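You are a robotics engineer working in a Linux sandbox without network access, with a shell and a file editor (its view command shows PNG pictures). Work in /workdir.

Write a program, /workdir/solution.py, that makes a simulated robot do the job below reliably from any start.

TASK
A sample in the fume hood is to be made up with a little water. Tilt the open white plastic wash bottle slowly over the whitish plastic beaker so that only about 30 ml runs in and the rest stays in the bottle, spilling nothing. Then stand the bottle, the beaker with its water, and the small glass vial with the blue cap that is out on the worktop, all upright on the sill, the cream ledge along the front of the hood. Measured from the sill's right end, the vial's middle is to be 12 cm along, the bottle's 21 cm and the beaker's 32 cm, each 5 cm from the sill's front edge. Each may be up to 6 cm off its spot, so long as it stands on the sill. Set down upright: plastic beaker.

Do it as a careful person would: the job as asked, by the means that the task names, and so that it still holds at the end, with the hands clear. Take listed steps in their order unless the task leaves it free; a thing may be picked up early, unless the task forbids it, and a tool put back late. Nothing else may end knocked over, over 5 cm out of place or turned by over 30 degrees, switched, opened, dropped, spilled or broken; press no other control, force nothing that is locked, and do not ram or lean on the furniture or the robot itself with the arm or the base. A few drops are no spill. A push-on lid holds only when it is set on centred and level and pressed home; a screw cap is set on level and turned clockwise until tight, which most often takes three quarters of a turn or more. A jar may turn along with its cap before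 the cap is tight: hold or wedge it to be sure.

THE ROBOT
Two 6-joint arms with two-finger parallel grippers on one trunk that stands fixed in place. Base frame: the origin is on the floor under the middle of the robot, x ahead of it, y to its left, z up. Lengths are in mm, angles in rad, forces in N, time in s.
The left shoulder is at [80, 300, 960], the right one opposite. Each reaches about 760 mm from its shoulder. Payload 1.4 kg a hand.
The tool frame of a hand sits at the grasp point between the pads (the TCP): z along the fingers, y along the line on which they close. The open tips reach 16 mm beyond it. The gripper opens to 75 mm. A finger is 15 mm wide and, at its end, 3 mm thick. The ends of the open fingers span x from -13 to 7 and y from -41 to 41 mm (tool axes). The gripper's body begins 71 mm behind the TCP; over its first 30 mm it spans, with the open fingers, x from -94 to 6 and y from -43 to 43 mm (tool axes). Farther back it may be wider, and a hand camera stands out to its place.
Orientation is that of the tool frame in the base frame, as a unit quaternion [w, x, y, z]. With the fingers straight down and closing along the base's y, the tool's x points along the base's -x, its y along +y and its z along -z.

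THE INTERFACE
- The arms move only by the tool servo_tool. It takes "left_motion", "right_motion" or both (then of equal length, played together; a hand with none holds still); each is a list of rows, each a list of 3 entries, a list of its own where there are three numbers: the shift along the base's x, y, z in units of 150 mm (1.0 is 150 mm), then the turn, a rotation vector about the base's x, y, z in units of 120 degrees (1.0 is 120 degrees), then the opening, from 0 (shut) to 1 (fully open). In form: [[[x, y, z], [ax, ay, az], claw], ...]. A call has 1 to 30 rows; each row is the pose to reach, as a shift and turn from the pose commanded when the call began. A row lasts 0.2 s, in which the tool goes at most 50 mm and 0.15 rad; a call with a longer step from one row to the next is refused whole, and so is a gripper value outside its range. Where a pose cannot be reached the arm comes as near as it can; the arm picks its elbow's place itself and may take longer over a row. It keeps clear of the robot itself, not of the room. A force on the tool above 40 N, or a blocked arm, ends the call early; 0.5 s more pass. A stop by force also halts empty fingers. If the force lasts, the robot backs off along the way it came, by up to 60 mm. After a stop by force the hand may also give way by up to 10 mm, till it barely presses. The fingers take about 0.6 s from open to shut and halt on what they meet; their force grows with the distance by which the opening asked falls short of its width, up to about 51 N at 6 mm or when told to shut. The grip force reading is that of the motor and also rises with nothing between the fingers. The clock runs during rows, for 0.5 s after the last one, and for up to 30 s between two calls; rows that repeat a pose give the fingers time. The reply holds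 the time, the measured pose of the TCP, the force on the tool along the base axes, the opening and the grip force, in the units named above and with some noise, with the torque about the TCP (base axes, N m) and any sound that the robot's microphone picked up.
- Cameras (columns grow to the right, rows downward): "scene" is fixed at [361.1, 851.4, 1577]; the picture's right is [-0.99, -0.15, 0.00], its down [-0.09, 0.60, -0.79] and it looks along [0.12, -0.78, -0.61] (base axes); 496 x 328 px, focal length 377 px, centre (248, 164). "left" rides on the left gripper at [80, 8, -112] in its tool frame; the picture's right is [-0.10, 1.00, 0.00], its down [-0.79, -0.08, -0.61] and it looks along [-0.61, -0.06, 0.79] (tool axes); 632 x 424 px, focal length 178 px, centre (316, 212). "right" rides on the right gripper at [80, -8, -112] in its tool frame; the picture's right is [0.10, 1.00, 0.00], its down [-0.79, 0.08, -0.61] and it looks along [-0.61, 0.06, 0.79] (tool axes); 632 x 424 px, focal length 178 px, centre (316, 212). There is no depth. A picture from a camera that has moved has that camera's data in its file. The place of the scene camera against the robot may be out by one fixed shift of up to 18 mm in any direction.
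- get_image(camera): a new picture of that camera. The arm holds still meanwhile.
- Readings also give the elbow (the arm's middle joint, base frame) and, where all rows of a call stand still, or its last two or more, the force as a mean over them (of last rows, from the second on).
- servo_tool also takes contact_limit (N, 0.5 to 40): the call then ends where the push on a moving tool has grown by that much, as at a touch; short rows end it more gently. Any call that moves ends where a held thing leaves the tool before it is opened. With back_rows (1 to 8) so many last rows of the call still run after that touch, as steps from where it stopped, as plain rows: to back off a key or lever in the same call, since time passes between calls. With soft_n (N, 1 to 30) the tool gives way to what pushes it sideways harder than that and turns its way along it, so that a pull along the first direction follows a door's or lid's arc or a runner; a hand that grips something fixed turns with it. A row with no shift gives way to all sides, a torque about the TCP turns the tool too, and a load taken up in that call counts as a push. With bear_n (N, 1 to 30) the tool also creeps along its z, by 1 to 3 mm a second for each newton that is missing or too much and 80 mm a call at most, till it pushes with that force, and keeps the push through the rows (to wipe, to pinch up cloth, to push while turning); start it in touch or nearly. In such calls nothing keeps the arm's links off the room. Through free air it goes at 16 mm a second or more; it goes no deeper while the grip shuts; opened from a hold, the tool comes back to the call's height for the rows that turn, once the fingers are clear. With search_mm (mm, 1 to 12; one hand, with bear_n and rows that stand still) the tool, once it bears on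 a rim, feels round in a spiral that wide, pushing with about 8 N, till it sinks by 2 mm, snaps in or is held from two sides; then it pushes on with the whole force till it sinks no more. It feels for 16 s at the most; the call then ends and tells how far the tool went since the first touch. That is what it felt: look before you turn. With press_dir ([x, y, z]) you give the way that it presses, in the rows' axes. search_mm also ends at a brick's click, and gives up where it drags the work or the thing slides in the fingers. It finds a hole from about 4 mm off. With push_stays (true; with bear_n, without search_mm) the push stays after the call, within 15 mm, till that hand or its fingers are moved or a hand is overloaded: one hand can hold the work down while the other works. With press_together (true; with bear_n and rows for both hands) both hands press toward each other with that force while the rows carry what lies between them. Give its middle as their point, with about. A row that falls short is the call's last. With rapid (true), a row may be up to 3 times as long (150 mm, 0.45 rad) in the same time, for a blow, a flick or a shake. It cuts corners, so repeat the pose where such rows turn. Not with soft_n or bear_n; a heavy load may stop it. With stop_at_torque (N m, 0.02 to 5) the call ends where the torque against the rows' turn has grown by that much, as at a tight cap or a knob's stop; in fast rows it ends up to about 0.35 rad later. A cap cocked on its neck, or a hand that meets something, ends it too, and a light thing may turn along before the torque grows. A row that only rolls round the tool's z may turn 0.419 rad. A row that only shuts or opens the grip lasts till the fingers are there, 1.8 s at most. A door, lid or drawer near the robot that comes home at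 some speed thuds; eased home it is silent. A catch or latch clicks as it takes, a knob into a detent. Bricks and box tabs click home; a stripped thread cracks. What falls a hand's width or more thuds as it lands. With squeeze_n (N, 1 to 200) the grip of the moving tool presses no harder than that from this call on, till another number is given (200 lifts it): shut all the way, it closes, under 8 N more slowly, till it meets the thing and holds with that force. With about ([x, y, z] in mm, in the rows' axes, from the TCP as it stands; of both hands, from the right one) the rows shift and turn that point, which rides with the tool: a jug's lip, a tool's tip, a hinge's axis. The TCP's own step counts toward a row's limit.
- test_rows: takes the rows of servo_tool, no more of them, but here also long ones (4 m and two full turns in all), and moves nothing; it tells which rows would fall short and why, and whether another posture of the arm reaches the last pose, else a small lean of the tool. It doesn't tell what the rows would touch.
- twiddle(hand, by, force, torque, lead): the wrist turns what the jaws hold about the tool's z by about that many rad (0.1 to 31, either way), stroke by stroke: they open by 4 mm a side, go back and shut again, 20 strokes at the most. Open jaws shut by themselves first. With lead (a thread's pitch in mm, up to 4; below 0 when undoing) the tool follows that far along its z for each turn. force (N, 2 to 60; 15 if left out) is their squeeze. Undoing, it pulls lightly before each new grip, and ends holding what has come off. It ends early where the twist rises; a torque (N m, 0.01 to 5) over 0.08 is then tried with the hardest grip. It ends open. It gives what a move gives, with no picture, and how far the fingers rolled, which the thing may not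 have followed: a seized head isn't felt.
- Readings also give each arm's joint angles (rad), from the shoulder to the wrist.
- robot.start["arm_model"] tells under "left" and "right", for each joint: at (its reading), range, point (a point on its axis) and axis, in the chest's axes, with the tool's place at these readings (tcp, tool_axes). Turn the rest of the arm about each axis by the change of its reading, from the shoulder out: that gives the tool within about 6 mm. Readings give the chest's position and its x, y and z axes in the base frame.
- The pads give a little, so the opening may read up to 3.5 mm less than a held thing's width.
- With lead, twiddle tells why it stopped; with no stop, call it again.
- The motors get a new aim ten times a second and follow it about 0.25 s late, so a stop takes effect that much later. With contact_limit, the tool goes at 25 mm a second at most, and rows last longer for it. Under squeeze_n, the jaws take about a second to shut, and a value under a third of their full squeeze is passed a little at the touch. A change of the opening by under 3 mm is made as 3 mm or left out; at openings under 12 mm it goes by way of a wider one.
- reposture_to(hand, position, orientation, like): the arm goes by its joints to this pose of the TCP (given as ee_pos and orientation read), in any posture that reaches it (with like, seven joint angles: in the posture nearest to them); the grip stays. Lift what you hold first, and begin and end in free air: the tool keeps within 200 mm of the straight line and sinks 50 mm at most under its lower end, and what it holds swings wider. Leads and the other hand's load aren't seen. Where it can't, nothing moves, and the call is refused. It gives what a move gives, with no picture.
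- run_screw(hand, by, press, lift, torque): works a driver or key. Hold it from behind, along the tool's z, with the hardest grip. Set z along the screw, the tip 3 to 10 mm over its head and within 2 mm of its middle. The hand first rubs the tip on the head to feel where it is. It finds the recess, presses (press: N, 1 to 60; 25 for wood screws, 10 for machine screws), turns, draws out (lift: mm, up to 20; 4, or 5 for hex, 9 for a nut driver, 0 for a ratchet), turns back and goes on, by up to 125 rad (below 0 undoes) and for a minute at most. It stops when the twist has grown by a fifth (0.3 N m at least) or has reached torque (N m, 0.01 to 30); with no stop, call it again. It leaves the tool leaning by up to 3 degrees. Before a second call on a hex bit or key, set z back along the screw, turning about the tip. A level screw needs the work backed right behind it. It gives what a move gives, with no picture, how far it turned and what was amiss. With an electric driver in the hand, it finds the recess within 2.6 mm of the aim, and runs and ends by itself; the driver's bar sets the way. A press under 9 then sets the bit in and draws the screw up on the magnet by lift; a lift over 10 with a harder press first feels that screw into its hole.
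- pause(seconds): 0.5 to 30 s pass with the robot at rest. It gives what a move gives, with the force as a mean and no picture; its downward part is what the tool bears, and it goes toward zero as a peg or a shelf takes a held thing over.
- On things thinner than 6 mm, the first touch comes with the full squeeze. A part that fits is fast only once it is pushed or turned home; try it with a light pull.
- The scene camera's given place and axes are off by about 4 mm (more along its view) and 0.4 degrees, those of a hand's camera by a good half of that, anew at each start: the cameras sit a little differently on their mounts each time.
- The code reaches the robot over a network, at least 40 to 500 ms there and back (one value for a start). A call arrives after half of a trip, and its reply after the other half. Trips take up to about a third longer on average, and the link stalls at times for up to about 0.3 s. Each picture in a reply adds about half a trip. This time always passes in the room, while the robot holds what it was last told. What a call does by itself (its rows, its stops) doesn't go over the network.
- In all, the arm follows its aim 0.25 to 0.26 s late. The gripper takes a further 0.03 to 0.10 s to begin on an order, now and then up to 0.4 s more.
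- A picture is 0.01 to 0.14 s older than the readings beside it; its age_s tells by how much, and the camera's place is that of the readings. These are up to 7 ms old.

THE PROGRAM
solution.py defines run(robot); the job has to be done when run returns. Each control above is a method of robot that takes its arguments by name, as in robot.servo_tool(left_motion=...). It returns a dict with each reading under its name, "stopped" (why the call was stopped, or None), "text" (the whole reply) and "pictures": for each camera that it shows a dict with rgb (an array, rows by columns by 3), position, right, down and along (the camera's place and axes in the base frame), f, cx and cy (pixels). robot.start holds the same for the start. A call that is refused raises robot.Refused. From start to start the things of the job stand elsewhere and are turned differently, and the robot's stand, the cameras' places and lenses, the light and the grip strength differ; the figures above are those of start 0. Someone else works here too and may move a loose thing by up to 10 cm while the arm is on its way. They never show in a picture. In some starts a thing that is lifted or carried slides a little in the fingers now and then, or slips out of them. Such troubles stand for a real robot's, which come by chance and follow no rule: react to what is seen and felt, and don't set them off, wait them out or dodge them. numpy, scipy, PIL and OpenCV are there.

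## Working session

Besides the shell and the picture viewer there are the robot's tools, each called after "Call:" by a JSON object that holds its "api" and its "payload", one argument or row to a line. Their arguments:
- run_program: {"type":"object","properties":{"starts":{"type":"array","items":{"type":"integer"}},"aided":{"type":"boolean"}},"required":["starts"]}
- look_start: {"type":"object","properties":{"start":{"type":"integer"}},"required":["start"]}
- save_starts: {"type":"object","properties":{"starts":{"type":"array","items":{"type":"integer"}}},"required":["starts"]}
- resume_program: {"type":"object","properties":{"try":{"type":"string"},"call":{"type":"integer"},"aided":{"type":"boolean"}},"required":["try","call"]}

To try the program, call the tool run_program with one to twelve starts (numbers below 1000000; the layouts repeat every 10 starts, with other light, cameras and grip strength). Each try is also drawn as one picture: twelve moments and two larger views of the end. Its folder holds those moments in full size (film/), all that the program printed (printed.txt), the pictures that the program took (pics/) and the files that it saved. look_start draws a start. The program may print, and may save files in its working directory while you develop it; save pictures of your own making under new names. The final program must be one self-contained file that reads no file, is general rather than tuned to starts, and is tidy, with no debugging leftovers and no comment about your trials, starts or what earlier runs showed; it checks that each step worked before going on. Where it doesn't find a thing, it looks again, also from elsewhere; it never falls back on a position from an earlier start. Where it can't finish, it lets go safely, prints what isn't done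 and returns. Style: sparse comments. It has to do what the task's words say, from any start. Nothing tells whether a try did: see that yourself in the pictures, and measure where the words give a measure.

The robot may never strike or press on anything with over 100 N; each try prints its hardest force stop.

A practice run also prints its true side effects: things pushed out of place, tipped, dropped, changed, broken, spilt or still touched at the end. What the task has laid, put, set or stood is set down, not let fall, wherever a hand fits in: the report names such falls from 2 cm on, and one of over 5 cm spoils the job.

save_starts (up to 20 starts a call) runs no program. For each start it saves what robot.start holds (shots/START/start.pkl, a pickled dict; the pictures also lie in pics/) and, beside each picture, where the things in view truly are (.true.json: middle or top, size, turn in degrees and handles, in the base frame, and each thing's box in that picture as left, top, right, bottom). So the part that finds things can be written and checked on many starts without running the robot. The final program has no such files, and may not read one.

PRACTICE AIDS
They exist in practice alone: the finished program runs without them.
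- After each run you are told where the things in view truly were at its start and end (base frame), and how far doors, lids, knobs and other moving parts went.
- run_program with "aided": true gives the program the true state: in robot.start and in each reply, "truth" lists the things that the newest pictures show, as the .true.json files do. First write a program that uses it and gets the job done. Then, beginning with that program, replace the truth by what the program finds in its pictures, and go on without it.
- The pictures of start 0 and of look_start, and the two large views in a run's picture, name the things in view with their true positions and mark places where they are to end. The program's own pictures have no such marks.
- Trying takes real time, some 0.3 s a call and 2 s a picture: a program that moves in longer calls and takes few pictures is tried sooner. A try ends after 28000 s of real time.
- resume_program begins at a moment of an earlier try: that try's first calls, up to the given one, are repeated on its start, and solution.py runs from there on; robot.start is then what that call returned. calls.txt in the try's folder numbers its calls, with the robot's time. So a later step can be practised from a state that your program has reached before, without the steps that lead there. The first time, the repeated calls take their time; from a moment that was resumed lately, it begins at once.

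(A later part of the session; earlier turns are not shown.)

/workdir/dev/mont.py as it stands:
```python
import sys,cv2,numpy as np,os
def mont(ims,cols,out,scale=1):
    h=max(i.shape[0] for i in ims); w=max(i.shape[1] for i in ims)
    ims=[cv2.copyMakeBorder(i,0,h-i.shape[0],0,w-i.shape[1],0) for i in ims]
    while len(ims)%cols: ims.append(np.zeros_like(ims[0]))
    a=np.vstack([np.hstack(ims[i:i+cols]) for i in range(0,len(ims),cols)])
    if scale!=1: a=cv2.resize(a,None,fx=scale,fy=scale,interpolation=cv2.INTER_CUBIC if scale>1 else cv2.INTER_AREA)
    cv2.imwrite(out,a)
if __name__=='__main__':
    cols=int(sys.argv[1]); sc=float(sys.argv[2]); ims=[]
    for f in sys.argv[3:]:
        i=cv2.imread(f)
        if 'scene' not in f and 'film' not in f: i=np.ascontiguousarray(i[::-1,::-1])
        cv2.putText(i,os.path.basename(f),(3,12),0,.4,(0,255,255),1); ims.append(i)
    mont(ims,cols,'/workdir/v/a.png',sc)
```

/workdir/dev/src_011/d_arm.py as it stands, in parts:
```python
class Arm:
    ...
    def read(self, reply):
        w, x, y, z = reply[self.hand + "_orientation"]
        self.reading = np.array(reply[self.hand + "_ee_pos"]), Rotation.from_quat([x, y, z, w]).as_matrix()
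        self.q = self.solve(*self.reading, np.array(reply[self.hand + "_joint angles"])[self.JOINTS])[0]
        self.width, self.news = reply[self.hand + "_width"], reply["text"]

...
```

Call:
{"api": "run_program", "payload": {
  "starts": [40,41,42,47,53,64,75,81],
  "aided": true
}}

```text
start 40: the program ran to its end; ended at 370 s after 165 calls; force stops 0; side effects: none; picture: runs/012_start40/film.png
truly, at the start (base frame, mm): wash bottle middle [648.0, -154.0, 960.0], turned -90.0 degrees; plastic beaker middle [637.0, 36.0, 946.0], turned -90.0 degrees; hood sill top [564.0, 150.0, 918.0], turned -90.0 degrees; sample vial middle [720.0, -140.0, 936.0], turned -90.0 degrees; pink sill note middle [548.0, 371.0, 917.0], turned -90.0 degrees; steel cannula middle [556.0, 425.0, 923.0], turned -83.0 degrees; mantle plug middle [489.0, -343.0, 944.0], turned -90.0 degrees; stirrer knob middle [631.0, 448.0, 919.0], turned to 120.0 degrees (shut 0.0, open 240.0); desiccator tube middle [602.0, -213.0, 848.0]; water feed hose middle [685.0, 186.0, 997.0]; nitrogen knob middle [465.0, -328.0, 1177.0], turned to 0.0 degrees (shut 0.0, open 180.0); blue retort stand middle [728.0, 215.0, 1166.0], turned -90.0 degrees; mantle cord middle [567.0, -18.0, 850.0]; heating mantle middle [745.0, 397.0, 976.0], turned -90.0 degrees; three-neck flask middle [745.0, 397.0, 1011.0], turned -90.0 degrees; packing slab middle [353.0, 682.0, 839.0], turned -90.0 degrees
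truly, at the end (base frame, mm): wash bottle middle [557.0, -61.0, 981.0], turned -88.0 degrees; plastic beaker middle [566.0, 28.0, 965.0], turned -134.0 degrees; hood sill top [564.0, 150.0, 918.0], turned -90.0 degrees; sample vial middle [560.0, -138.0, 958.0], turned -85.0 degrees; blue cap middle [560.0, -138.0, 991.0], turned -85.0 degrees; nitrogen knob middle [465.0, -328.0, 1177.0], turned to 0.0 degrees (shut 0.0, open 180.0); mantle socket switch middle [491.0, -310.0, 959.0], turned to 1.4 degrees (shut -8.0, open 8.0); pink sill note middle [548.0, 371.0, 917.0], turned -90.0 degrees; steel cannula middle [556.0, 425.0, 923.0], turned -83.0 degrees; water feed hose middle [685.0, 186.0, 997.0]; mantle plug middle [489.0, -343.0, 944.0], turned -90.0 degrees; mantle cord middle [567.0, -18.0, 850.0]; desiccator tube middle [602.0, -213.0, 848.0]; blue retort stand middle [728.0, 215.0, 1166.0], turned -90.0 degrees; stirrer knob middle [631.0, 448.0, 919.0], turned to 120.0 degrees (shut 0.0, open 240.0); red marker middle [697.0, -45.0, 903.0], turned -92.0 degrees
truly, parts that move: stirrer knob turns from 0 (shut) to 240 (open) degrees: 120 at the start, 120 to 120 on the way, 120 at the end; nitrogen knob turns from 0 (shut) to 180 (open) degrees: 0 at the start, 0 to 0 on the way, 0 at the end; mantle socket switch turns from -8 (shut) to 8 (open) degrees: -8.6 at the start, -10.9 to 13.3 on the way, 1.4 at the end; desiccator stopcock turns from 0 (shut) to 90 (open) degrees: 0 at the start, 0 to 0 on the way, 0 at the end; side clamp screw turns from 0 (shut) to 180 (open) degrees: 0 at the start, 0 to 0 on the way, 0 at the end; mantle plus key slides from 0 (shut) to 2 (open) mm: -0 at the start, -0 to -0 on the way, -0 at the end; side clamp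 slides from -143 (shut) to 352 (open) mm: -0 at the start, -0 to -0 on the way, -0 at the end; mantle minus key slides from 0 (shut) to 2 (open) mm: -0 at the start, -0 to -0 on the way, -0 at the end
v 79.0 (4, 2.3) t 99.7 v 52.6 (4, 4.5) t 100.0 v 47.4 (4, 21.8) Done, with about 32 ml in the beaker.

start 41: the program ran to its end; ended at 351 s after 165 calls; force stops 0; side effects: none; picture: runs/012_start41/film.png
truly, at the start (base frame, mm): wash bottle middle [652.0, -135.0, 960.0], turned 86.0 degrees; plastic beaker middle [637.0, 36.0, 946.0], turned -90.0 degrees; hood sill top [564.0, 150.0, 918.0], turned -90.0 degrees; sample vial middle [720.0, -140.0, 936.0], turned -90.0 degrees; pink sill note middle [548.0, 371.0, 917.0], turned -90.0 degrees; steel cannula middle [556.0, 425.0, 923.0], turned -83.0 degrees; mantle plug middle [489.0, -343.0, 944.0], turned -90.0 degrees; stirrer knob middle [631.0, 448.0, 919.0], turned to 120.0 degrees (shut 0.0, open 240.0); desiccator tube middle [602.0, -213.0, 848.0]; water feed hose middle [685.0, 186.0, 997.0]; nitrogen knob middle [465.0, -328.0, 1177.0], turned to 0.0 degrees (shut 0.0, open 180.0); blue retort stand middle [728.0, 215.0, 1166.0], turned -90.0 degrees; mantle cord middle [567.0, -18.0, 850.0]; heating mantle middle [745.0, 397.0, 976.0], turned -90.0 degrees; three-neck flask middle [745.0, 397.0, 1011.0], turned -90.0 degrees; packing slab middle [353.0, 682.0, 839.0], turned -90.0 degrees
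truly, at the end (base frame, mm): wash bottle middle [557.0, -52.0, 981.0], turned 97.0 degrees; plastic beaker middle [570.0, 28.0, 965.0], turned -142.0 degrees; hood sill top [564.0, 150.0, 918.0], turned -90.0 degrees; sample vial middle [555.0, -138.0, 958.0], turned -90.0 degrees; blue cap middle [555.0, -138.0, 991.0], turned -90.0 degrees; nitrogen knob middle [465.0, -328.0, 1177.0], turned to 0.0 degrees (shut 0.0, open 180.0); mantle socket switch middle [491.0, -310.0, 959.0], turned to -0.1 degrees (shut -8.0, open 8.0); pink sill note middle [548.0, 371.0, 917.0], turned -90.0 degrees; steel cannula middle [556.0, 425.0, 923.0], turned -83.0 degrees; mantle plug middle [489.0, -343.0, 944.0], turned -90.0 degrees; water feed hose middle [685.0, 186.0, 997.0]; mantle cord middle [567.0, -18.0, 850.0]; desiccator tube middle [602.0, -213.0, 848.0]; blue retort stand middle [728.0, 215.0, 1166.0], turned -90.0 degrees; stirrer knob middle [631.0, 448.0, 919.0], turned to 120.0 degrees (shut 0.0, open 240.0); red marker middle [697.0, -45.0, 903.0], turned -92.0 degrees
truly, parts that move: stirrer knob turns from 0 (shut) to 240 (open) degrees: 120 at the start, 120 to 120 on the way, 120 at the end; nitrogen knob turns from 0 (shut) to 180 (open) degrees: 0 at the start, 0 to 0 on the way, 0 at the end; mantle socket switch turns from -8 (shut) to 8 (open) degrees: -4.6 at the start, -10.8 to 7.1 on the way, -0.1 at the end; desiccator stopcock turns from 0 (shut) to 90 (open) degrees: 0 at the start, 0 to 0 on the way, 0 at the end; side clamp screw turns from 0 (shut) to 180 (open) degrees: 0 at the start, 0 to 0 on the way, 0 at the end; mantle plus key slides from 0 (shut) to 2 (open) mm: -0 at the start, -0 to -0 on the way, -0 at the end; side clamp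 slides from -143 (shut) to 352 (open) mm: -0 at the start, -0 to -0 on the way, -0 at the end; mantle minus key slides from 0 (shut) to 2 (open) mm: -0 at the start, -0 to -0 on the way, -0 at the end
v 62.9 (4, 2.5) t 102.4 v 38.6 (4, 28.2) t 103.0 v 32.2 (4, 31.3) Done, with about 31 ml in the beaker.

start 42: the program ran to its end; ended at 391 s after 158 calls; force stops 0; side effects: none; picture: runs/012_start42/film.png
truly, at the start (base frame, mm): wash bottle middle [548.0, -104.0, 960.0], turned -90.0 degrees; plastic beaker middle [537.0, 86.0, 946.0], turned -90.0 degrees; hood sill top [464.0, 200.0, 918.0], turned -90.0 degrees; sample vial middle [620.0, -90.0, 936.0], turned -90.0 degrees; pink sill note middle [448.0, 421.0, 917.0], turned -90.0 degrees; steel cannula middle [456.0, 475.0, 923.0], turned -83.0 degrees; mantle plug middle [389.0, -293.0, 944.0], turned -90.0 degrees; mantle socket switch middle [391.0, -260.0, 959.0], turned to 0.8 degrees (shut -8.0, open 8.0); nitrogen knob middle [365.0, -278.0, 1177.0], turned to 0.0 degrees (shut 0.0, open 180.0); water feed hose middle [585.0, 236.0, 997.0]; blue retort stand middle [628.0, 265.0, 1166.0], turned -90.0 degrees; rubber septum middle [646.0, 412.0, 1066.0], turned -90.0 degrees; large joint clip middle [637.0, 447.0, 1069.0], turned -90.0 degrees; mantle cord middle [467.0, 32.0, 850.0]; foil collar middle [645.0, 447.0, 1045.0], turned -90.0 degrees; three-neck flask middle [645.0, 447.0, 1011.0], turned -90.0 degrees
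truly, at the end (base frame, mm): wash bottle middle [457.0, -10.0, 981.0], turned -88.0 degrees; plastic beaker middle [468.0, 75.0, 965.0], turned -142.0 degrees; hood sill top [464.0, 200.0, 918.0], turned -90.0 degrees; sample vial middle [462.0, -91.0, 958.0], turned -78.0 degrees; blue cap middle [462.0, -91.0, 991.0], turned -78.0 degrees; nitrogen knob middle [365.0, -278.0, 1177.0], turned to 0.0 degrees (shut 0.0, open 180.0); mantle socket switch middle [391.0, -260.0, 959.0], turned to 7.9 degrees (shut -8.0, open 8.0); pink sill note middle [448.0, 421.0, 917.0], turned -90.0 degrees; steel cannula middle [456.0, 475.0, 923.0], turned -83.0 degrees; mantle plug middle [389.0, -293.0, 944.0], turned -90.0 degrees; water feed hose middle [585.0, 236.0, 997.0]; mantle cord middle [467.0, 32.0, 850.0]; desiccator tube middle [502.0, -163.0, 848.0]; blue retort stand middle [628.0, 265.0, 1166.0], turned -90.0 degrees; stirrer knob middle [531.0, 498.0, 919.0], turned to 120.0 degrees (shut 0.0, open 240.0); red marker middle [597.0, 5.0, 903.0], turned -92.0 degrees
truly, parts that move: mantle socket switch turns from -8 (shut) to 8 (open) degrees: 0.8 at the start, -12.1 to 13.7 on the way, 7.9 at the end; nitrogen knob turns from 0 (shut) to 180 (open) degrees: 0 at the start, 0 to 0 on the way, 0 at the end; hood light switch turns from -8 (shut) to 8 (open) degrees: 8 at the start, 8 to 8 on the way, 8 at the end; hood fan switch turns from -8 (shut) to 8 (open) degrees: 8 at the start, 8 to 8 on the way, 8 at the end; stirrer knob turns from 0 (shut) to 240 (open) degrees: 120 at the start, 120 to 120 on the way, 120 at the end; side clamp screw turns from 0 (shut) to 180 (open) degrees: 0 at the start, 0 to 0 on the way, 0 at the end; mantle plus key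 slides from 0 (shut) to 2 (open) mm: -0 at the start, -0 to -0 on the way, -0 at the end; side clamp slides from -143 (shut) to 352 (open) mm: -0 at the start, -0 to -0 on the way, -0 at the end
v 82.7 (4, 3.7) dose: the beaker has been moved
v 85.0 (4, 6.3) t 99.3 v 54.8 (4, 20.4) Done, with about 28 ml in the beaker.

start 47: the program ran to its end; ended at 400 s after 184 calls; force stops 0; side effects: none; picture: runs/012_start47/film.png
truly, at the start (base frame, mm): wash bottle middle [598.0, -154.0, 960.0], turned -90.0 degrees; plastic beaker middle [587.0, 36.0, 946.0], turned -90.0 degrees; hood sill top [514.0, 150.0, 918.0], turned -90.0 degrees; sample vial middle [670.0, -140.0, 936.0], turned -90.0 degrees; pink sill note middle [498.0, 371.0, 917.0], turned -90.0 degrees; steel cannula middle [506.0, 425.0, 923.0], turned -83.0 degrees; mantle socket switch middle [441.0, -310.0, 959.0], turned to 3.6 degrees (shut -8.0, open 8.0); mantle plug middle [439.0, -343.0, 944.0], turned -90.0 degrees; mantle minus key middle [585.0, 352.0, 922.0], slid to -0.0 (shut 0.0, open 2.0); mantle plus key middle [585.0, 352.0, 935.0], slid to -0.0 (shut 0.0, open 2.0); stirrer knob middle [581.0, 448.0, 919.0], turned to 120.0 degrees (shut 0.0, open 240.0); desiccator tube middle [552.0, -213.0, 848.0]; water feed hose middle [635.0, 186.0, 997.0]; blue retort stand middle [678.0, 215.0, 1166.0], turned -90.0 degrees; mantle cord middle [517.0, -18.0, 850.0]; nitrogen knob middle [415.0, -328.0, 1177.0], turned to 0.0 degrees (shut 0.0, open 180.0)
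truly, at the end (base frame, mm): wash bottle middle [507.0, -59.0, 981.0], turned -86.0 degrees; plastic beaker middle [519.0, 30.0, 965.0], turned -143.0 degrees; hood sill top [514.0, 150.0, 918.0], turned -90.0 degrees; sample vial middle [500.0, -141.0, 958.0], turned -89.0 degrees; blue cap middle [500.0, -141.0, 991.0], turned -89.0 degrees; nitrogen knob middle [415.0, -328.0, 1177.0], turned to 0.0 degrees (shut 0.0, open 180.0); pink sill note middle [498.0, 371.0, 917.0], turned -90.0 degrees; mantle socket switch middle [441.0, -310.0, 959.0], turned to -5.0 degrees (shut -8.0, open 8.0); steel cannula middle [506.0, 425.0, 923.0], turned -83.0 degrees; mantle plug middle [439.0, -343.0, 944.0], turned -90.0 degrees; water feed hose middle [635.0, 186.0, 997.0]; mantle cord middle [517.0, -18.0, 850.0]; desiccator tube middle [552.0, -213.0, 848.0]; stirrer knob middle [581.0, 448.0, 919.0], turned to 120.0 degrees (shut 0.0, open 240.0); blue retort stand middle [678.0, 215.0, 1166.0], turned -90.0 degrees; red marker middle [647.0, -45.0, 903.0], turned -92.0 degrees
truly, parts that move: mantle socket switch turns from -8 (shut) to 8 (open) degrees: 3.6 at the start, -8.2 to 10.4 on the way, -5 at the end; mantle minus key slides from 0 (shut) to 2 (open) mm: -0 at the start, -0 to -0 on the way, -0 at the end; mantle plus key slides from 0 (shut) to 2 (open) mm: -0 at the start, -0 to -0 on the way, -0 at the end; stirrer knob turns from 0 (shut) to 240 (open) degrees: 120 at the start, 120 to 120 on the way, 120 at the end; nitrogen knob turns from 0 (shut) to 180 (open) degrees: 0 at the start, 0 to 0 on the way, 0 at the end; desiccator stopcock turns from 0 (shut) to 90 (open) degrees: 0 at the start, 0 to 0 on the way, 0 at the end; side clamp screw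 turns from 0 (shut) to 180 (open) degrees: 0 at the start, 0 to 0 on the way, 0 at the end; side clamp slides from -143 (shut) to 352 (open) mm: -0 at the start, -0 to -0 on the way, -0 at the end
dose: the right arm stopped in row 9 (right hand): the held thing left the tool; the commanded pose is now the measured one
v 79.6 (4, 3.4) t 99.7 v 52.6 (4, 29.3) t 100.4 v 47.5 (4, 31.5) Done, with about 32 ml in the beaker.

start 53: the program ran to its end; ended at 373 s after 159 calls; force stops 0; side effects: none; picture: runs/012_start53/film.png
truly, at the start (base frame, mm): wash bottle middle [548.0, -154.0, 960.0], turned -90.0 degrees; plastic beaker middle [537.0, 36.0, 946.0], turned -90.0 degrees; hood sill top [464.0, 150.0, 918.0], turned -90.0 degrees; sample vial middle [620.0, -140.0, 936.0], turned -90.0 degrees; pink sill note middle [448.0, 371.0, 917.0], turned -90.0 degrees; steel cannula middle [456.0, 425.0, 923.0], turned -83.0 degrees; mantle plug middle [389.0, -343.0, 944.0], turned -90.0 degrees; mantle socket switch middle [391.0, -310.0, 959.0], turned to -4.3 degrees (shut -8.0, open 8.0); nitrogen knob middle [365.0, -328.0, 1177.0], turned to 0.0 degrees (shut 0.0, open 180.0); stirrer knob middle [531.0, 448.0, 919.0], turned to 120.0 degrees (shut 0.0, open 240.0); water feed hose middle [585.0, 186.0, 997.0]; large joint clip middle [637.0, 397.0, 1069.0], turned -90.0 degrees; blue retort stand middle [628.0, 215.0, 1166.0], turned -90.0 degrees; foil collar middle [645.0, 397.0, 1045.0], turned -90.0 degrees; small joint clip middle [639.0, 432.0, 1064.0], turned -90.0 degrees; heating mantle middle [645.0, 397.0, 976.0], turned -90.0 degrees
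truly, at the end (base frame, mm): wash bottle middle [456.0, -63.0, 981.0], turned -88.0 degrees; plastic beaker middle [469.0, 23.0, 965.0], turned -142.0 degrees; hood sill top [464.0, 150.0, 918.0], turned -90.0 degrees; sample vial middle [455.0, -142.0, 958.0], turned -86.0 degrees; blue cap middle [455.0, -142.0, 991.0], turned -86.0 degrees; nitrogen knob middle [365.0, -328.0, 1177.0], turned to 0.0 degrees (shut 0.0, open 180.0); mantle socket switch middle [391.0, -310.0, 959.0], turned to -1.5 degrees (shut -8.0, open 8.0); pink sill note middle [448.0, 371.0, 917.0], turned -90.0 degrees; steel cannula middle [456.0, 425.0, 923.0], turned -83.0 degrees; mantle plug middle [389.0, -343.0, 944.0], turned -90.0 degrees; water feed hose middle [586.0, 186.0, 997.0]; mantle cord middle [467.0, -18.0, 850.0]; desiccator tube middle [502.0, -213.0, 848.0]; blue retort stand middle [628.0, 215.0, 1166.0], turned -90.0 degrees; stirrer knob middle [531.0, 448.0, 919.0], turned to 120.0 degrees (shut 0.0, open 240.0); red marker middle [597.0, -45.0, 903.0], turned -92.0 degrees
truly, parts that move: mantle socket switch turns from -8 (shut) to 8 (open) degrees: -4.3 at the start, -11.4 to 11.7 on the way, -1.5 at the end; nitrogen knob turns from 0 (shut) to 180 (open) degrees: 0 at the start, 0 to 0 on the way, 0 at the end; stirrer knob turns from 0 (shut) to 240 (open) degrees: 120 at the start, 120 to 120 on the way, 120 at the end; hood light switch turns from -8 (shut) to 8 (open) degrees: 8 at the start, 8 to 8 on the way, 8 at the end; mantle plus key slides from 0 (shut) to 2 (open) mm: -0 at the start, -0 to -0 on the way, -0 at the end; side clamp screw turns from 0 (shut) to 180 (open) degrees: 0 at the start, 0 to 0 on the way, 0 at the end; side clamp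 slides from -143 (shut) to 352 (open) mm: -0 at the start, -0 to -0 on the way, -0 at the end; mantle minus key slides from 0 (shut) to 2 (open) mm: -0 at the start, -0 to -0 on the way, -0 at the end
v 65.7 (4, 2.8) t 102.1 v 38.9 (4, 31.6) t 102.1 v 38.7 (4, 32.0) Done, with about 27 ml in the beaker.

start 64: the program ran to its end; ended at 287 s after 129 calls; force stops 0; side effects: none; picture: runs/012_start64/film.png
truly, at the start (base frame, mm): wash bottle middle [598.0, -154.0, 960.0], turned -90.0 degrees; plastic beaker middle [587.0, 36.0, 946.0], turned -90.0 degrees; hood sill top [514.0, 150.0, 918.0], turned -90.0 degrees; sample vial middle [670.0, -140.0, 936.0], turned -90.0 degrees; steel cannula middle [506.0, 425.0, 923.0], turned -83.0 degrees; mantle socket switch middle [441.0, -310.0, 959.0], turned to -9.2 degrees (shut -8.0, open 8.0); mantle plug middle [439.0, -343.0, 944.0], turned -90.0 degrees; mantle minus key middle [585.0, 352.0, 922.0], slid to -0.0 (shut 0.0, open 2.0); mantle plus key middle [585.0, 352.0, 935.0], slid to -0.0 (shut 0.0, open 2.0); stirrer knob middle [581.0, 448.0, 919.0], turned to 120.0 degrees (shut 0.0, open 240.0); desiccator tube middle [552.0, -213.0, 848.0]; water feed hose middle [635.0, 186.0, 997.0]; blue retort stand middle [678.0, 215.0, 1166.0], turned -90.0 degrees; mantle cord middle [517.0, -18.0, 850.0]; heating mantle middle [695.0, 397.0, 976.0], turned -90.0 degrees; nitrogen knob middle [415.0, -328.0, 1177.0], turned to 0.0 degrees (shut 0.0, open 180.0)
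truly, at the end (base frame, mm): wash bottle middle [505.0, -61.0, 981.0], turned -87.0 degrees; plastic beaker middle [520.0, 30.0, 965.0], turned -142.0 degrees; hood sill top [514.0, 150.0, 918.0], turned -90.0 degrees; sample vial middle [502.0, -142.0, 958.0], turned -87.0 degrees; blue cap middle [502.0, -142.0, 991.0], turned -87.0 degrees; nitrogen knob middle [415.0, -328.0, 1177.0], turned to 0.0 degrees (shut 0.0, open 180.0); mantle socket switch middle [441.0, -310.0, 959.0], turned to -3.5 degrees (shut -8.0, open 8.0); pink sill note middle [498.0, 371.0, 917.0], turned -90.0 degrees; steel cannula middle [506.0, 425.0, 923.0], turned -83.0 degrees; mantle plug middle [439.0, -343.0, 944.0], turned -90.0 degrees; water feed hose middle [635.0, 186.0, 997.0]; mantle cord middle [517.0, -18.0, 850.0]; desiccator tube middle [552.0, -213.0, 848.0]; blue retort stand middle [678.0, 215.0, 1166.0], turned -90.0 degrees; stirrer knob middle [581.0, 448.0, 919.0], turned to 120.0 degrees (shut 0.0, open 240.0); rubber septum middle [696.0, 362.0, 1066.0], turned -90.0 degrees
truly, parts that move: mantle socket switch turns from -8 (shut) to 8 (open) degrees: -9.2 at the start, -12.4 to 11.2 on the way, -3.5 at the end; mantle minus key slides from 0 (shut) to 2 (open) mm: -0 at the start, -0 to -0 on the way, -0 at the end; mantle plus key slides from 0 (shut) to 2 (open) mm: -0 at the start, -0 to -0 on the way, -0 at the end; stirrer knob turns from 0 (shut) to 240 (open) degrees: 120 at the start, 120 to 120 on the way, 120 at the end; nitrogen knob turns from 0 (shut) to 180 (open) degrees: 0 at the start, 0 to 0 on the way, 0 at the end; hood light switch turns from -8 (shut) to 8 (open) degrees: 8 at the start, 8 to 8 on the way, 8 at the end; hood fan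 switch turns from -8 (shut) to 8 (open) degrees: 8 at the start, 8 to 8 on the way, 8 at the end; desiccator stopcock turns from 0 (shut) to 90 (open) degrees: 0 at the start, 0 to 0 on the way, 0 at the end
v 83.0 (4, 2.1) t 99.0 v 55.9 (4, 5.1) Done, with about 27 ml in the beaker.

start 75: the program ran to its end; ended at 270 s after 130 calls; force stops 0; side effects: none; picture: runs/012_start75/film.png
truly, at the start (base frame, mm): wash bottle middle [548.0, -104.0, 960.0], turned -90.0 degrees; plastic beaker middle [537.0, 86.0, 946.0], turned -90.0 degrees; hood sill top [464.0, 200.0, 918.0], turned -90.0 degrees; sample vial middle [620.0, -90.0, 936.0], turned -90.0 degrees; pink sill note middle [448.0, 421.0, 917.0], turned -90.0 degrees; steel cannula middle [456.0, 475.0, 923.0], turned -83.0 degrees; mantle plug middle [389.0, -293.0, 944.0], turned -90.0 degrees; mantle socket switch middle [391.0, -260.0, 959.0], turned to -1.0 degrees (shut -8.0, open 8.0); nitrogen knob middle [365.0, -278.0, 1177.0], turned to 0.0 degrees (shut 0.0, open 180.0); water feed hose middle [585.0, 236.0, 997.0]; stirrer knob middle [531.0, 498.0, 919.0], turned to 120.0 degrees (shut 0.0, open 240.0); blue retort stand middle [628.0, 265.0, 1166.0], turned -90.0 degrees; rubber septum middle [646.0, 412.0, 1066.0], turned -90.0 degrees; mantle cord middle [467.0, 32.0, 850.0]; large joint clip middle [637.0, 447.0, 1069.0], turned -90.0 degrees; foil collar middle [645.0, 447.0, 1045.0], turned -90.0 degrees
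truly, at the end (base frame, mm): wash bottle middle [457.0, -11.0, 981.0], turned -85.0 degrees; plastic beaker middle [466.0, 73.0, 965.0], turned -143.0 degrees; hood sill top [464.0, 200.0, 918.0], turned -90.0 degrees; sample vial middle [462.0, -93.0, 958.0], turned -79.0 degrees; blue cap middle [462.0, -93.0, 991.0], turned -79.0 degrees; nitrogen knob middle [365.0, -278.0, 1177.0], turned to 0.0 degrees (shut 0.0, open 180.0); mantle socket switch middle [391.0, -260.0, 959.0], turned to -1.8 degrees (shut -8.0, open 8.0); pink sill note middle [448.0, 421.0, 917.0], turned -90.0 degrees; steel cannula middle [456.0, 475.0, 923.0], turned -83.0 degrees; mantle plug middle [389.0, -293.0, 944.0], turned -90.0 degrees; water feed hose middle [585.0, 236.0, 997.0]; mantle cord middle [467.0, 32.0, 850.0]; desiccator tube middle [502.0, -163.0, 848.0]; blue retort stand middle [628.0, 265.0, 1166.0], turned -90.0 degrees; stirrer knob middle [531.0, 498.0, 919.0], turned to 120.0 degrees (shut 0.0, open 240.0); red marker middle [597.0, 5.0, 903.0], turned -92.0 degrees
truly, parts that move: mantle socket switch turns from -8 (shut) to 8 (open) degrees: -1 at the start, -9.9 to 7.8 on the way, -1.8 at the end; nitrogen knob turns from 0 (shut) to 180 (open) degrees: 0 at the start, 0 to 0 on the way, 0 at the end; stirrer knob turns from 0 (shut) to 240 (open) degrees: 120 at the start, 120 to 120 on the way, 120 at the end; desiccator stopcock turns from 0 (shut) to 90 (open) degrees: 0 at the start, 0 to 0 on the way, 0 at the end; side clamp screw turns from 0 (shut) to 180 (open) degrees: 0 at the start, 0 to 0 on the way, 0 at the end; mantle plus key slides from 0 (shut) to 2 (open) mm: -0 at the start, -0 to -0 on the way, -0 at the end; mantle minus key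 slides from 0 (shut) to 2 (open) mm: -0 at the start, -0 to -0 on the way, -0 at the end; side clamp slides from -143 (shut) to 352 (open) mm: -0 at the start, -0 to -0 on the way, -0 at the end
v 68.8 (4, 3.1) t 101.6 v 41.7 (4, 28.6) Done, with about 27 ml in the beaker.

start 81: the program ran to its end; ended at 331 s after 131 calls; force stops 0; side effects: none; picture: runs/012_start81/film.png
truly, at the start (base frame, mm): wash bottle middle [652.0, -135.0, 960.0], turned 86.0 degrees; plastic beaker middle [637.0, 36.0, 946.0], turned -90.0 degrees; hood sill top [564.0, 150.0, 918.0], turned -90.0 degrees; sample vial middle [720.0, -140.0, 936.0], turned -90.0 degrees; pink sill note middle [548.0, 371.0, 917.0], turned -90.0 degrees; steel cannula middle [556.0, 425.0, 923.0], turned -83.0 degrees; mantle plug middle [489.0, -343.0, 944.0], turned -90.0 degrees; mantle socket switch middle [491.0, -310.0, 959.0], turned to 2.6 degrees (shut -8.0, open 8.0); stirrer knob middle [631.0, 448.0, 919.0], turned to 120.0 degrees (shut 0.0, open 240.0); desiccator tube middle [602.0, -213.0, 848.0]; water feed hose middle [685.0, 186.0, 997.0]; nitrogen knob middle [465.0, -328.0, 1177.0], turned to 0.0 degrees (shut 0.0, open 180.0); blue retort stand middle [728.0, 215.0, 1166.0], turned -90.0 degrees; mantle cord middle [567.0, -18.0, 850.0]; heating mantle middle [745.0, 397.0, 976.0], turned -90.0 degrees; three-neck flask middle [745.0, 397.0, 1011.0], turned -90.0 degrees
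truly, at the end (base frame, mm): wash bottle middle [557.0, -53.0, 981.0], turned 88.0 degrees; plastic beaker middle [569.0, 29.0, 965.0], turned -146.0 degrees; hood sill top [564.0, 150.0, 918.0], turned -90.0 degrees; sample vial middle [560.0, -138.0, 958.0], turned -90.0 degrees; blue cap middle [560.0, -138.0, 991.0], turned -90.0 degrees; nitrogen knob middle [465.0, -328.0, 1177.0], turned to 0.0 degrees (shut 0.0, open 180.0); mantle socket switch middle [491.0, -310.0, 959.0], turned to 0.0 degrees (shut -8.0, open 8.0); pink sill note middle [548.0, 371.0, 917.0], turned -90.0 degrees; steel cannula middle [556.0, 425.0, 923.0], turned -83.0 degrees; mantle plug middle [489.0, -343.0, 944.0], turned -90.0 degrees; water feed hose middle [685.0, 186.0, 997.0]; mantle cord middle [567.0, -18.0, 850.0]; desiccator tube middle [602.0, -213.0, 848.0]; blue retort stand middle [728.0, 215.0, 1166.0], turned -90.0 degrees; stirrer knob middle [631.0, 448.0, 919.0], turned to 120.0 degrees (shut 0.0, open 240.0); red marker middle [697.0, -45.0, 903.0], turned -92.0 degrees
truly, parts that move: mantle socket switch turns from -8 (shut) to 8 (open) degrees: 2.6 at the start, -13 to 11.8 on the way, 0 at the end; stirrer knob turns from 0 (shut) to 240 (open) degrees: 120 at the start, 120 to 120 on the way, 120 at the end; nitrogen knob turns from 0 (shut) to 180 (open) degrees: 0 at the start, 0 to 0 on the way, 0 at the end; desiccator stopcock turns from 0 (shut) to 90 (open) degrees: 0 at the start, 0 to 0 on the way, 0 at the end; side clamp screw turns from 0 (shut) to 180 (open) degrees: 0 at the start, 0 to 0 on the way, 0 at the end; mantle plus key slides from 0 (shut) to 2 (open) mm: -0 at the start, -0 to -0 on the way, -0 at the end; side clamp slides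 from -143 (shut) to 352 (open) mm: -0 at the start, -0 to -0 on the way, -0 at the end; mantle minus key slides from 0 (shut) to 2 (open) mm: -0 at the start, -0 to -0 on the way, -0 at the end
v 86.8 (4, 3.6) t 98.8 v 56.3 (4, 23.2) Done, with about 31 ml in the beaker.
```

```bash
cd /workdir; cp -r src dev/src_012; grep -B12 -A1 "TROUBLE" runs/012_start42/trace.txt | grep -v "\] look" | sed 's/  */ /g' | cut -c1-170; grep "all beaker" runs/012_start42/trace.txt | head -3| sed 's/  */ /g' | cut -c1-170; echo; grep -B5 -A16 "TROUBLE" runs/012_start47/trace.txt | grep -v "\] look" | sed 's/  */ /g' | cut -c1-170; grep -h "near beaker" runs/01[12]_start*/trace.txt | awk '$0~/tool \[-1[23]/' | sed 's/.*score \([0-9.]*\).*/\1/' | tr '\n' ' '; grep -c "sound\|heard" runs/012*/trace.txt | tr '\n' ' '
cat > dev/t57.py <<'EOF'
exec(open('/workdir/dev/loc.py').read())
D=np.array([97.7,65.3,98.5,57.4,98.8,56.3,98.9,55.4,99.0,55.9,99.1,54.2,99.3,54.8,99.7,52.6,99.7,52.6,100.0,48.3,100.0,47.4,100.3,46.3,100.4,47.5,100.7,45.9,101.1,43.2,101.6,41.7,102.0,40.0,102.1,38.9,102.1,38.7,102.2,35.2,102.4,38.6,102.7,37.2,103.0,32.2]).reshape(-1,2)
def ret(tilt,neck,weir):
    z=np.arange(BOTTOM+.25,127,.5); radius=np.interp(z,[91,96,109],[BORE,32.7,12]); t=np.radians(tilt)
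    line=np.clip((neck-(weir-z)/np.tan(t))/radius,-1,1)
    return .5*np.sum(radius**2*(np.arccos(line)-line*np.sqrt(1-line**2)))/1e3
for weir in (109,115,121,127):
    r=least_squares(lambda x:[ret(t,x[0],weir)-v for t,v in D],[11.])
    print(weir,r.x.round(2).tolist(),r.fun.std().round(2),[round(ret(t,r.x[0],weir)) for t in (90.1,92,94,96,98,100,102,104,106)])
EOF
python3 dev/t57.py
```

```text
[36 79s] move right tip 3 to [106.6 193.8 165.3] miss [ 0.2 -0.6 -0.6] [-0.1 -0.3 -0. ] bias [-1 0 -9 1 -5 -3] w 70.7
[38 91s] move right tip 48 to [152.3 252.9 139.2] miss [0.8 2.2 3.8] [ 1. -0.6 0.5] bias [ -1 4 -12 9 1 -2] w 70.7
[39 91s] hand wash bottle [186. 184.4 136.7] tilt 82.1 score 0.74 tool [ 3.1 -2.5 -0.3] pitch 24.5 roll -0.5 | mid [160. 242. 145.] true [165. 237. 146.] 82
[40 94s] move right tip 5 to [153.7 251.6 138. ] miss [ 0.5 -0.2 -5.8] [-0.3 0.4 -0. ] bias [ 0 1 -17 12 2 -3] w 70.7
[41 99s] move right tip 17 to [154. 250.8 142.5] miss [-0.1 0.6 0.4] [0. 0.1 0.1] bias [ 0 1 -14 8 3 -3] w 70.7
[42 99s] hand wash bottle [187.8 181.3 146.8] tilt 90.4 score 0.68 tool [ 3.1 -2.2 0.1] pitch 24.9 roll -0.3 | mid [160. 239. 146.] true [165. 235. 147.] 91
[43 102s] move right tip 3 to [153.9 250.1 143.3] miss [0.4 0.7 4.4] [ 0.7 -0.5 -0.1] bias [-1 1 -8 8 2 -5] w 70.7
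[44 102s] near beaker [133.9 291. -18.7] tilt 10.1 score 0.75 tool [-135.4 -57.4 260.3] pitch 57.7 roll 7.0 | mid [132. 299. 27.] true [132. 296. 28.] 7
[46 117s] move right tip 58 to [107.7 193. 164.9] miss [ 0.3 -1.2 -3.1] [-0.7 0.5 -0.2] bias [ 0 -3 -4 0 -1 -3] w 70.7
[48 120s] TROUBLE the beaker has been moved
[7 16s] all beaker [135.8 293.9 -19.5] tilt 6.6 score 0.82 tool [-58.2 129.1 216.8] pitch 53.2 roll 6.5 | mid [134. 299. 26.] true [132. 296. 28.] 7
[33 71s] all beaker [139.3 285.2 -20.2] tilt 10.1 score 0.77 tool [-139.8 -58.6 266.6] pitch 57.9 roll 6.7 | mid [137. 293. 25.] true [132. 296. 28.] 7
[61 142s] all beaker [134.4 292.7 -19.4] tilt 9.2 score 0.78 tool [-130.2 -57. 253.8] pitch 57.1 roll 5.7 | mid [132. 300. 26.] true [132. 296. 28.] 7

[22 43s] >> stopped in row 9 (right hand): the held thing left the tool; the commanded pose is now the measured one
[25 48s] move right release 3 to [144.1 104.9 172.9] miss [-3.1 -0.8 -7.1] [-0.3 1.4 0. ] bias [-2 -4 -1 -2 1 1] w 0.0
[26 50s] grip right 74.5 0.2
[27 54s] move right release 15 to [104.4 95.5 180.5] miss [-0.2 0.2 -1.2] [-0.1 0.2 -0.1] bias [-2 -4 -1 -2 1 1] w 74.5
[28 56s] move right release 8 to [ 51.1 82.1 204.7] miss [-0.9 -0.6 0.5] [ 0.2 0. -0.5] bias [-3 -2 -1 -3 -4 -3] w 74.5
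[28 56s] TROUBLE the right arm stopped in row 9 (right hand): the held thing left the tool; the commanded pose is now the measured one
[29 59s] move right survey>park 9 to [ -5. 130. 172.] miss [ 0.3 -0.8 2.1] [ 0.3 -0.4 -0. ] bias [-1 2 -3 0 -3 -3] w 74.5
[30 59s] all wash bottle [155.2 103.5 -21.1] tilt 1.1 score 0.70 tool [-42.4 -57. 189.6] pitch 50.5 roll 0.9 | mid [156. 104. 42.] true [160. 102. 42.] 0
[30 59s] all beaker [132.1 292.6 -19. ] tilt 6.9 score 0.85 tool [-43.9 138.8 210.2] pitch 52.2 roll 7.0 | mid [130. 298. 27.] true [132. 296. 28.] 7
[30 59s] all vial [ 47.9 416.2 0.9] tilt 0.1 score 0.16 tool [-17.4 270.2 153.3] pitch 51.2 roll 0.3 | mid [ 48. 416. 41.] true [215. 120. 18.] 0
[31 66s] move right pick 9 to [64.3 93.9 93.6] miss [-0.2 0.3 1.8] [-0.3 -0.1 0.1] bias [-3 3 0 -4 -5 0] w 74.5
[32 66s] near wash bottle [159.6 101.3 -21.7] tilt 0.7 score 0.55 tool [ 0.6 -2.1 104.7] pitch 24.0 roll 0.3 | mid [159. 102. 42.] true [160. 102. 42.] 0
[33 69s] move right pick 6 to [100.4 96. 78.7] miss [-0.6 -0.5 -0.2] [0. 0.1 0.1] bias [-2 5 -1 -5 -3 0] w 74.5
[34 69s] near wash bottle [161.4 102.1 -21.3] tilt 0.4 score 0.56 tool [-1.6 0.8 66.7] pitch 24.2 roll 0.3 | mid [161. 102. 42.] true [160. 102. 42.] 0
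[35 72s] move right pick 6 to [120.3 98.2 71. ] miss [ 0.8 -0.2 0.2] [0. 0. 0.2] bias [ 0 3 1 -7 0 0] w 74.5
[36 72s] near wash bottle [162. 102.5 -21.3] tilt 0.5 score 0.69 tool [-0.3 0. 45.8] pitch 23.6 roll 0.2 | mid [163. 103. 42.] true [160. 102. 42.] 0
[37 76s] move right pick 16 to [160.8 102.6 53.6] miss [0.9 0.8 1.3] [ 0.1 -0.4 0.2] bias [ 0 3 1 -7 0 0] w 74.5
0.63 0.68 0.69 0.70 0.70 0.70 0.75 0.71 0.70 0.75 0.66 0.70 0.71 0.75 0.74 runs/012_start40/trace.txt:0 runs/012_start41/trace.txt:0 runs/012_start42/trace.txt:0 runs/012_start47/trace.txt:0 runs/012_start53/trace.txt:0 runs/012_start64/trace.txt:0 runs/012_start75/trace.txt:0 runs/012_start81/trace.txt:0 109 [12.37] 1.79 [107, 95, 82, 71, 60, 49, 40, 33, 27]
115 [11.28] 1.35 [114, 101, 87, 74, 61, 49, 39, 31, 25]
121 [10.2] 1.37 [122, 107, 91, 76, 62, 50, 38, 30, 23]
127 [9.12] 1.82 [129, 113, 96, 79, 64, 50, 37, 28, 21]
```

View /workdir/runs/012_start47/film.png

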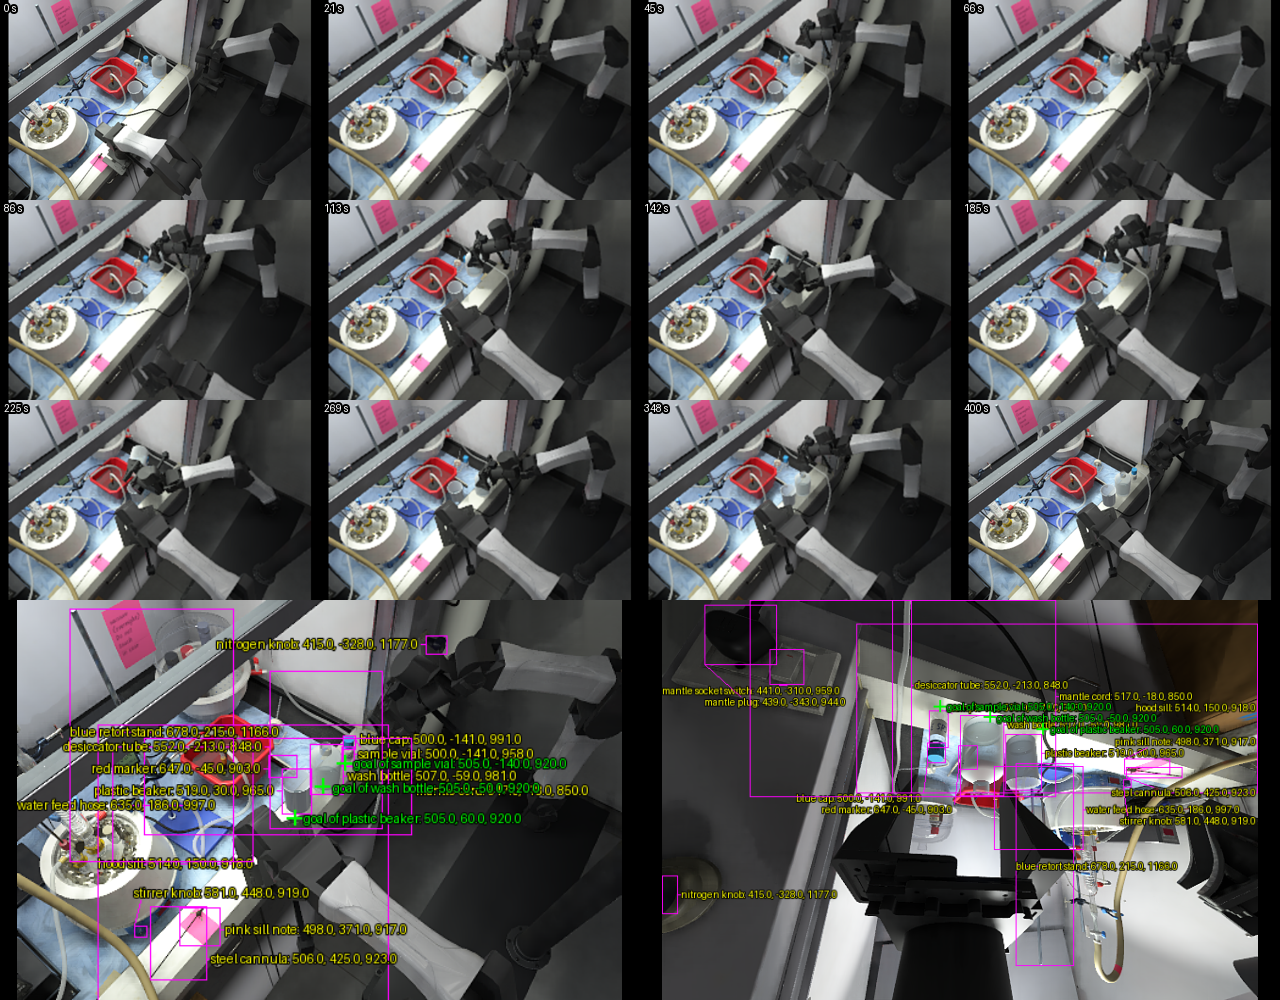

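```bash
cd /workdir; ls; wc -l src/*.py
```

```text
dev
pics
runs
shots
solution.py
src
start0
trace.txt
v
   72 src/a_base.py
  138 src/b_view.py
  118 src/c_things.py
  160 src/d_arm.py
  145 src/e_plan.py
  346 src/f_job.py
  979 total
```

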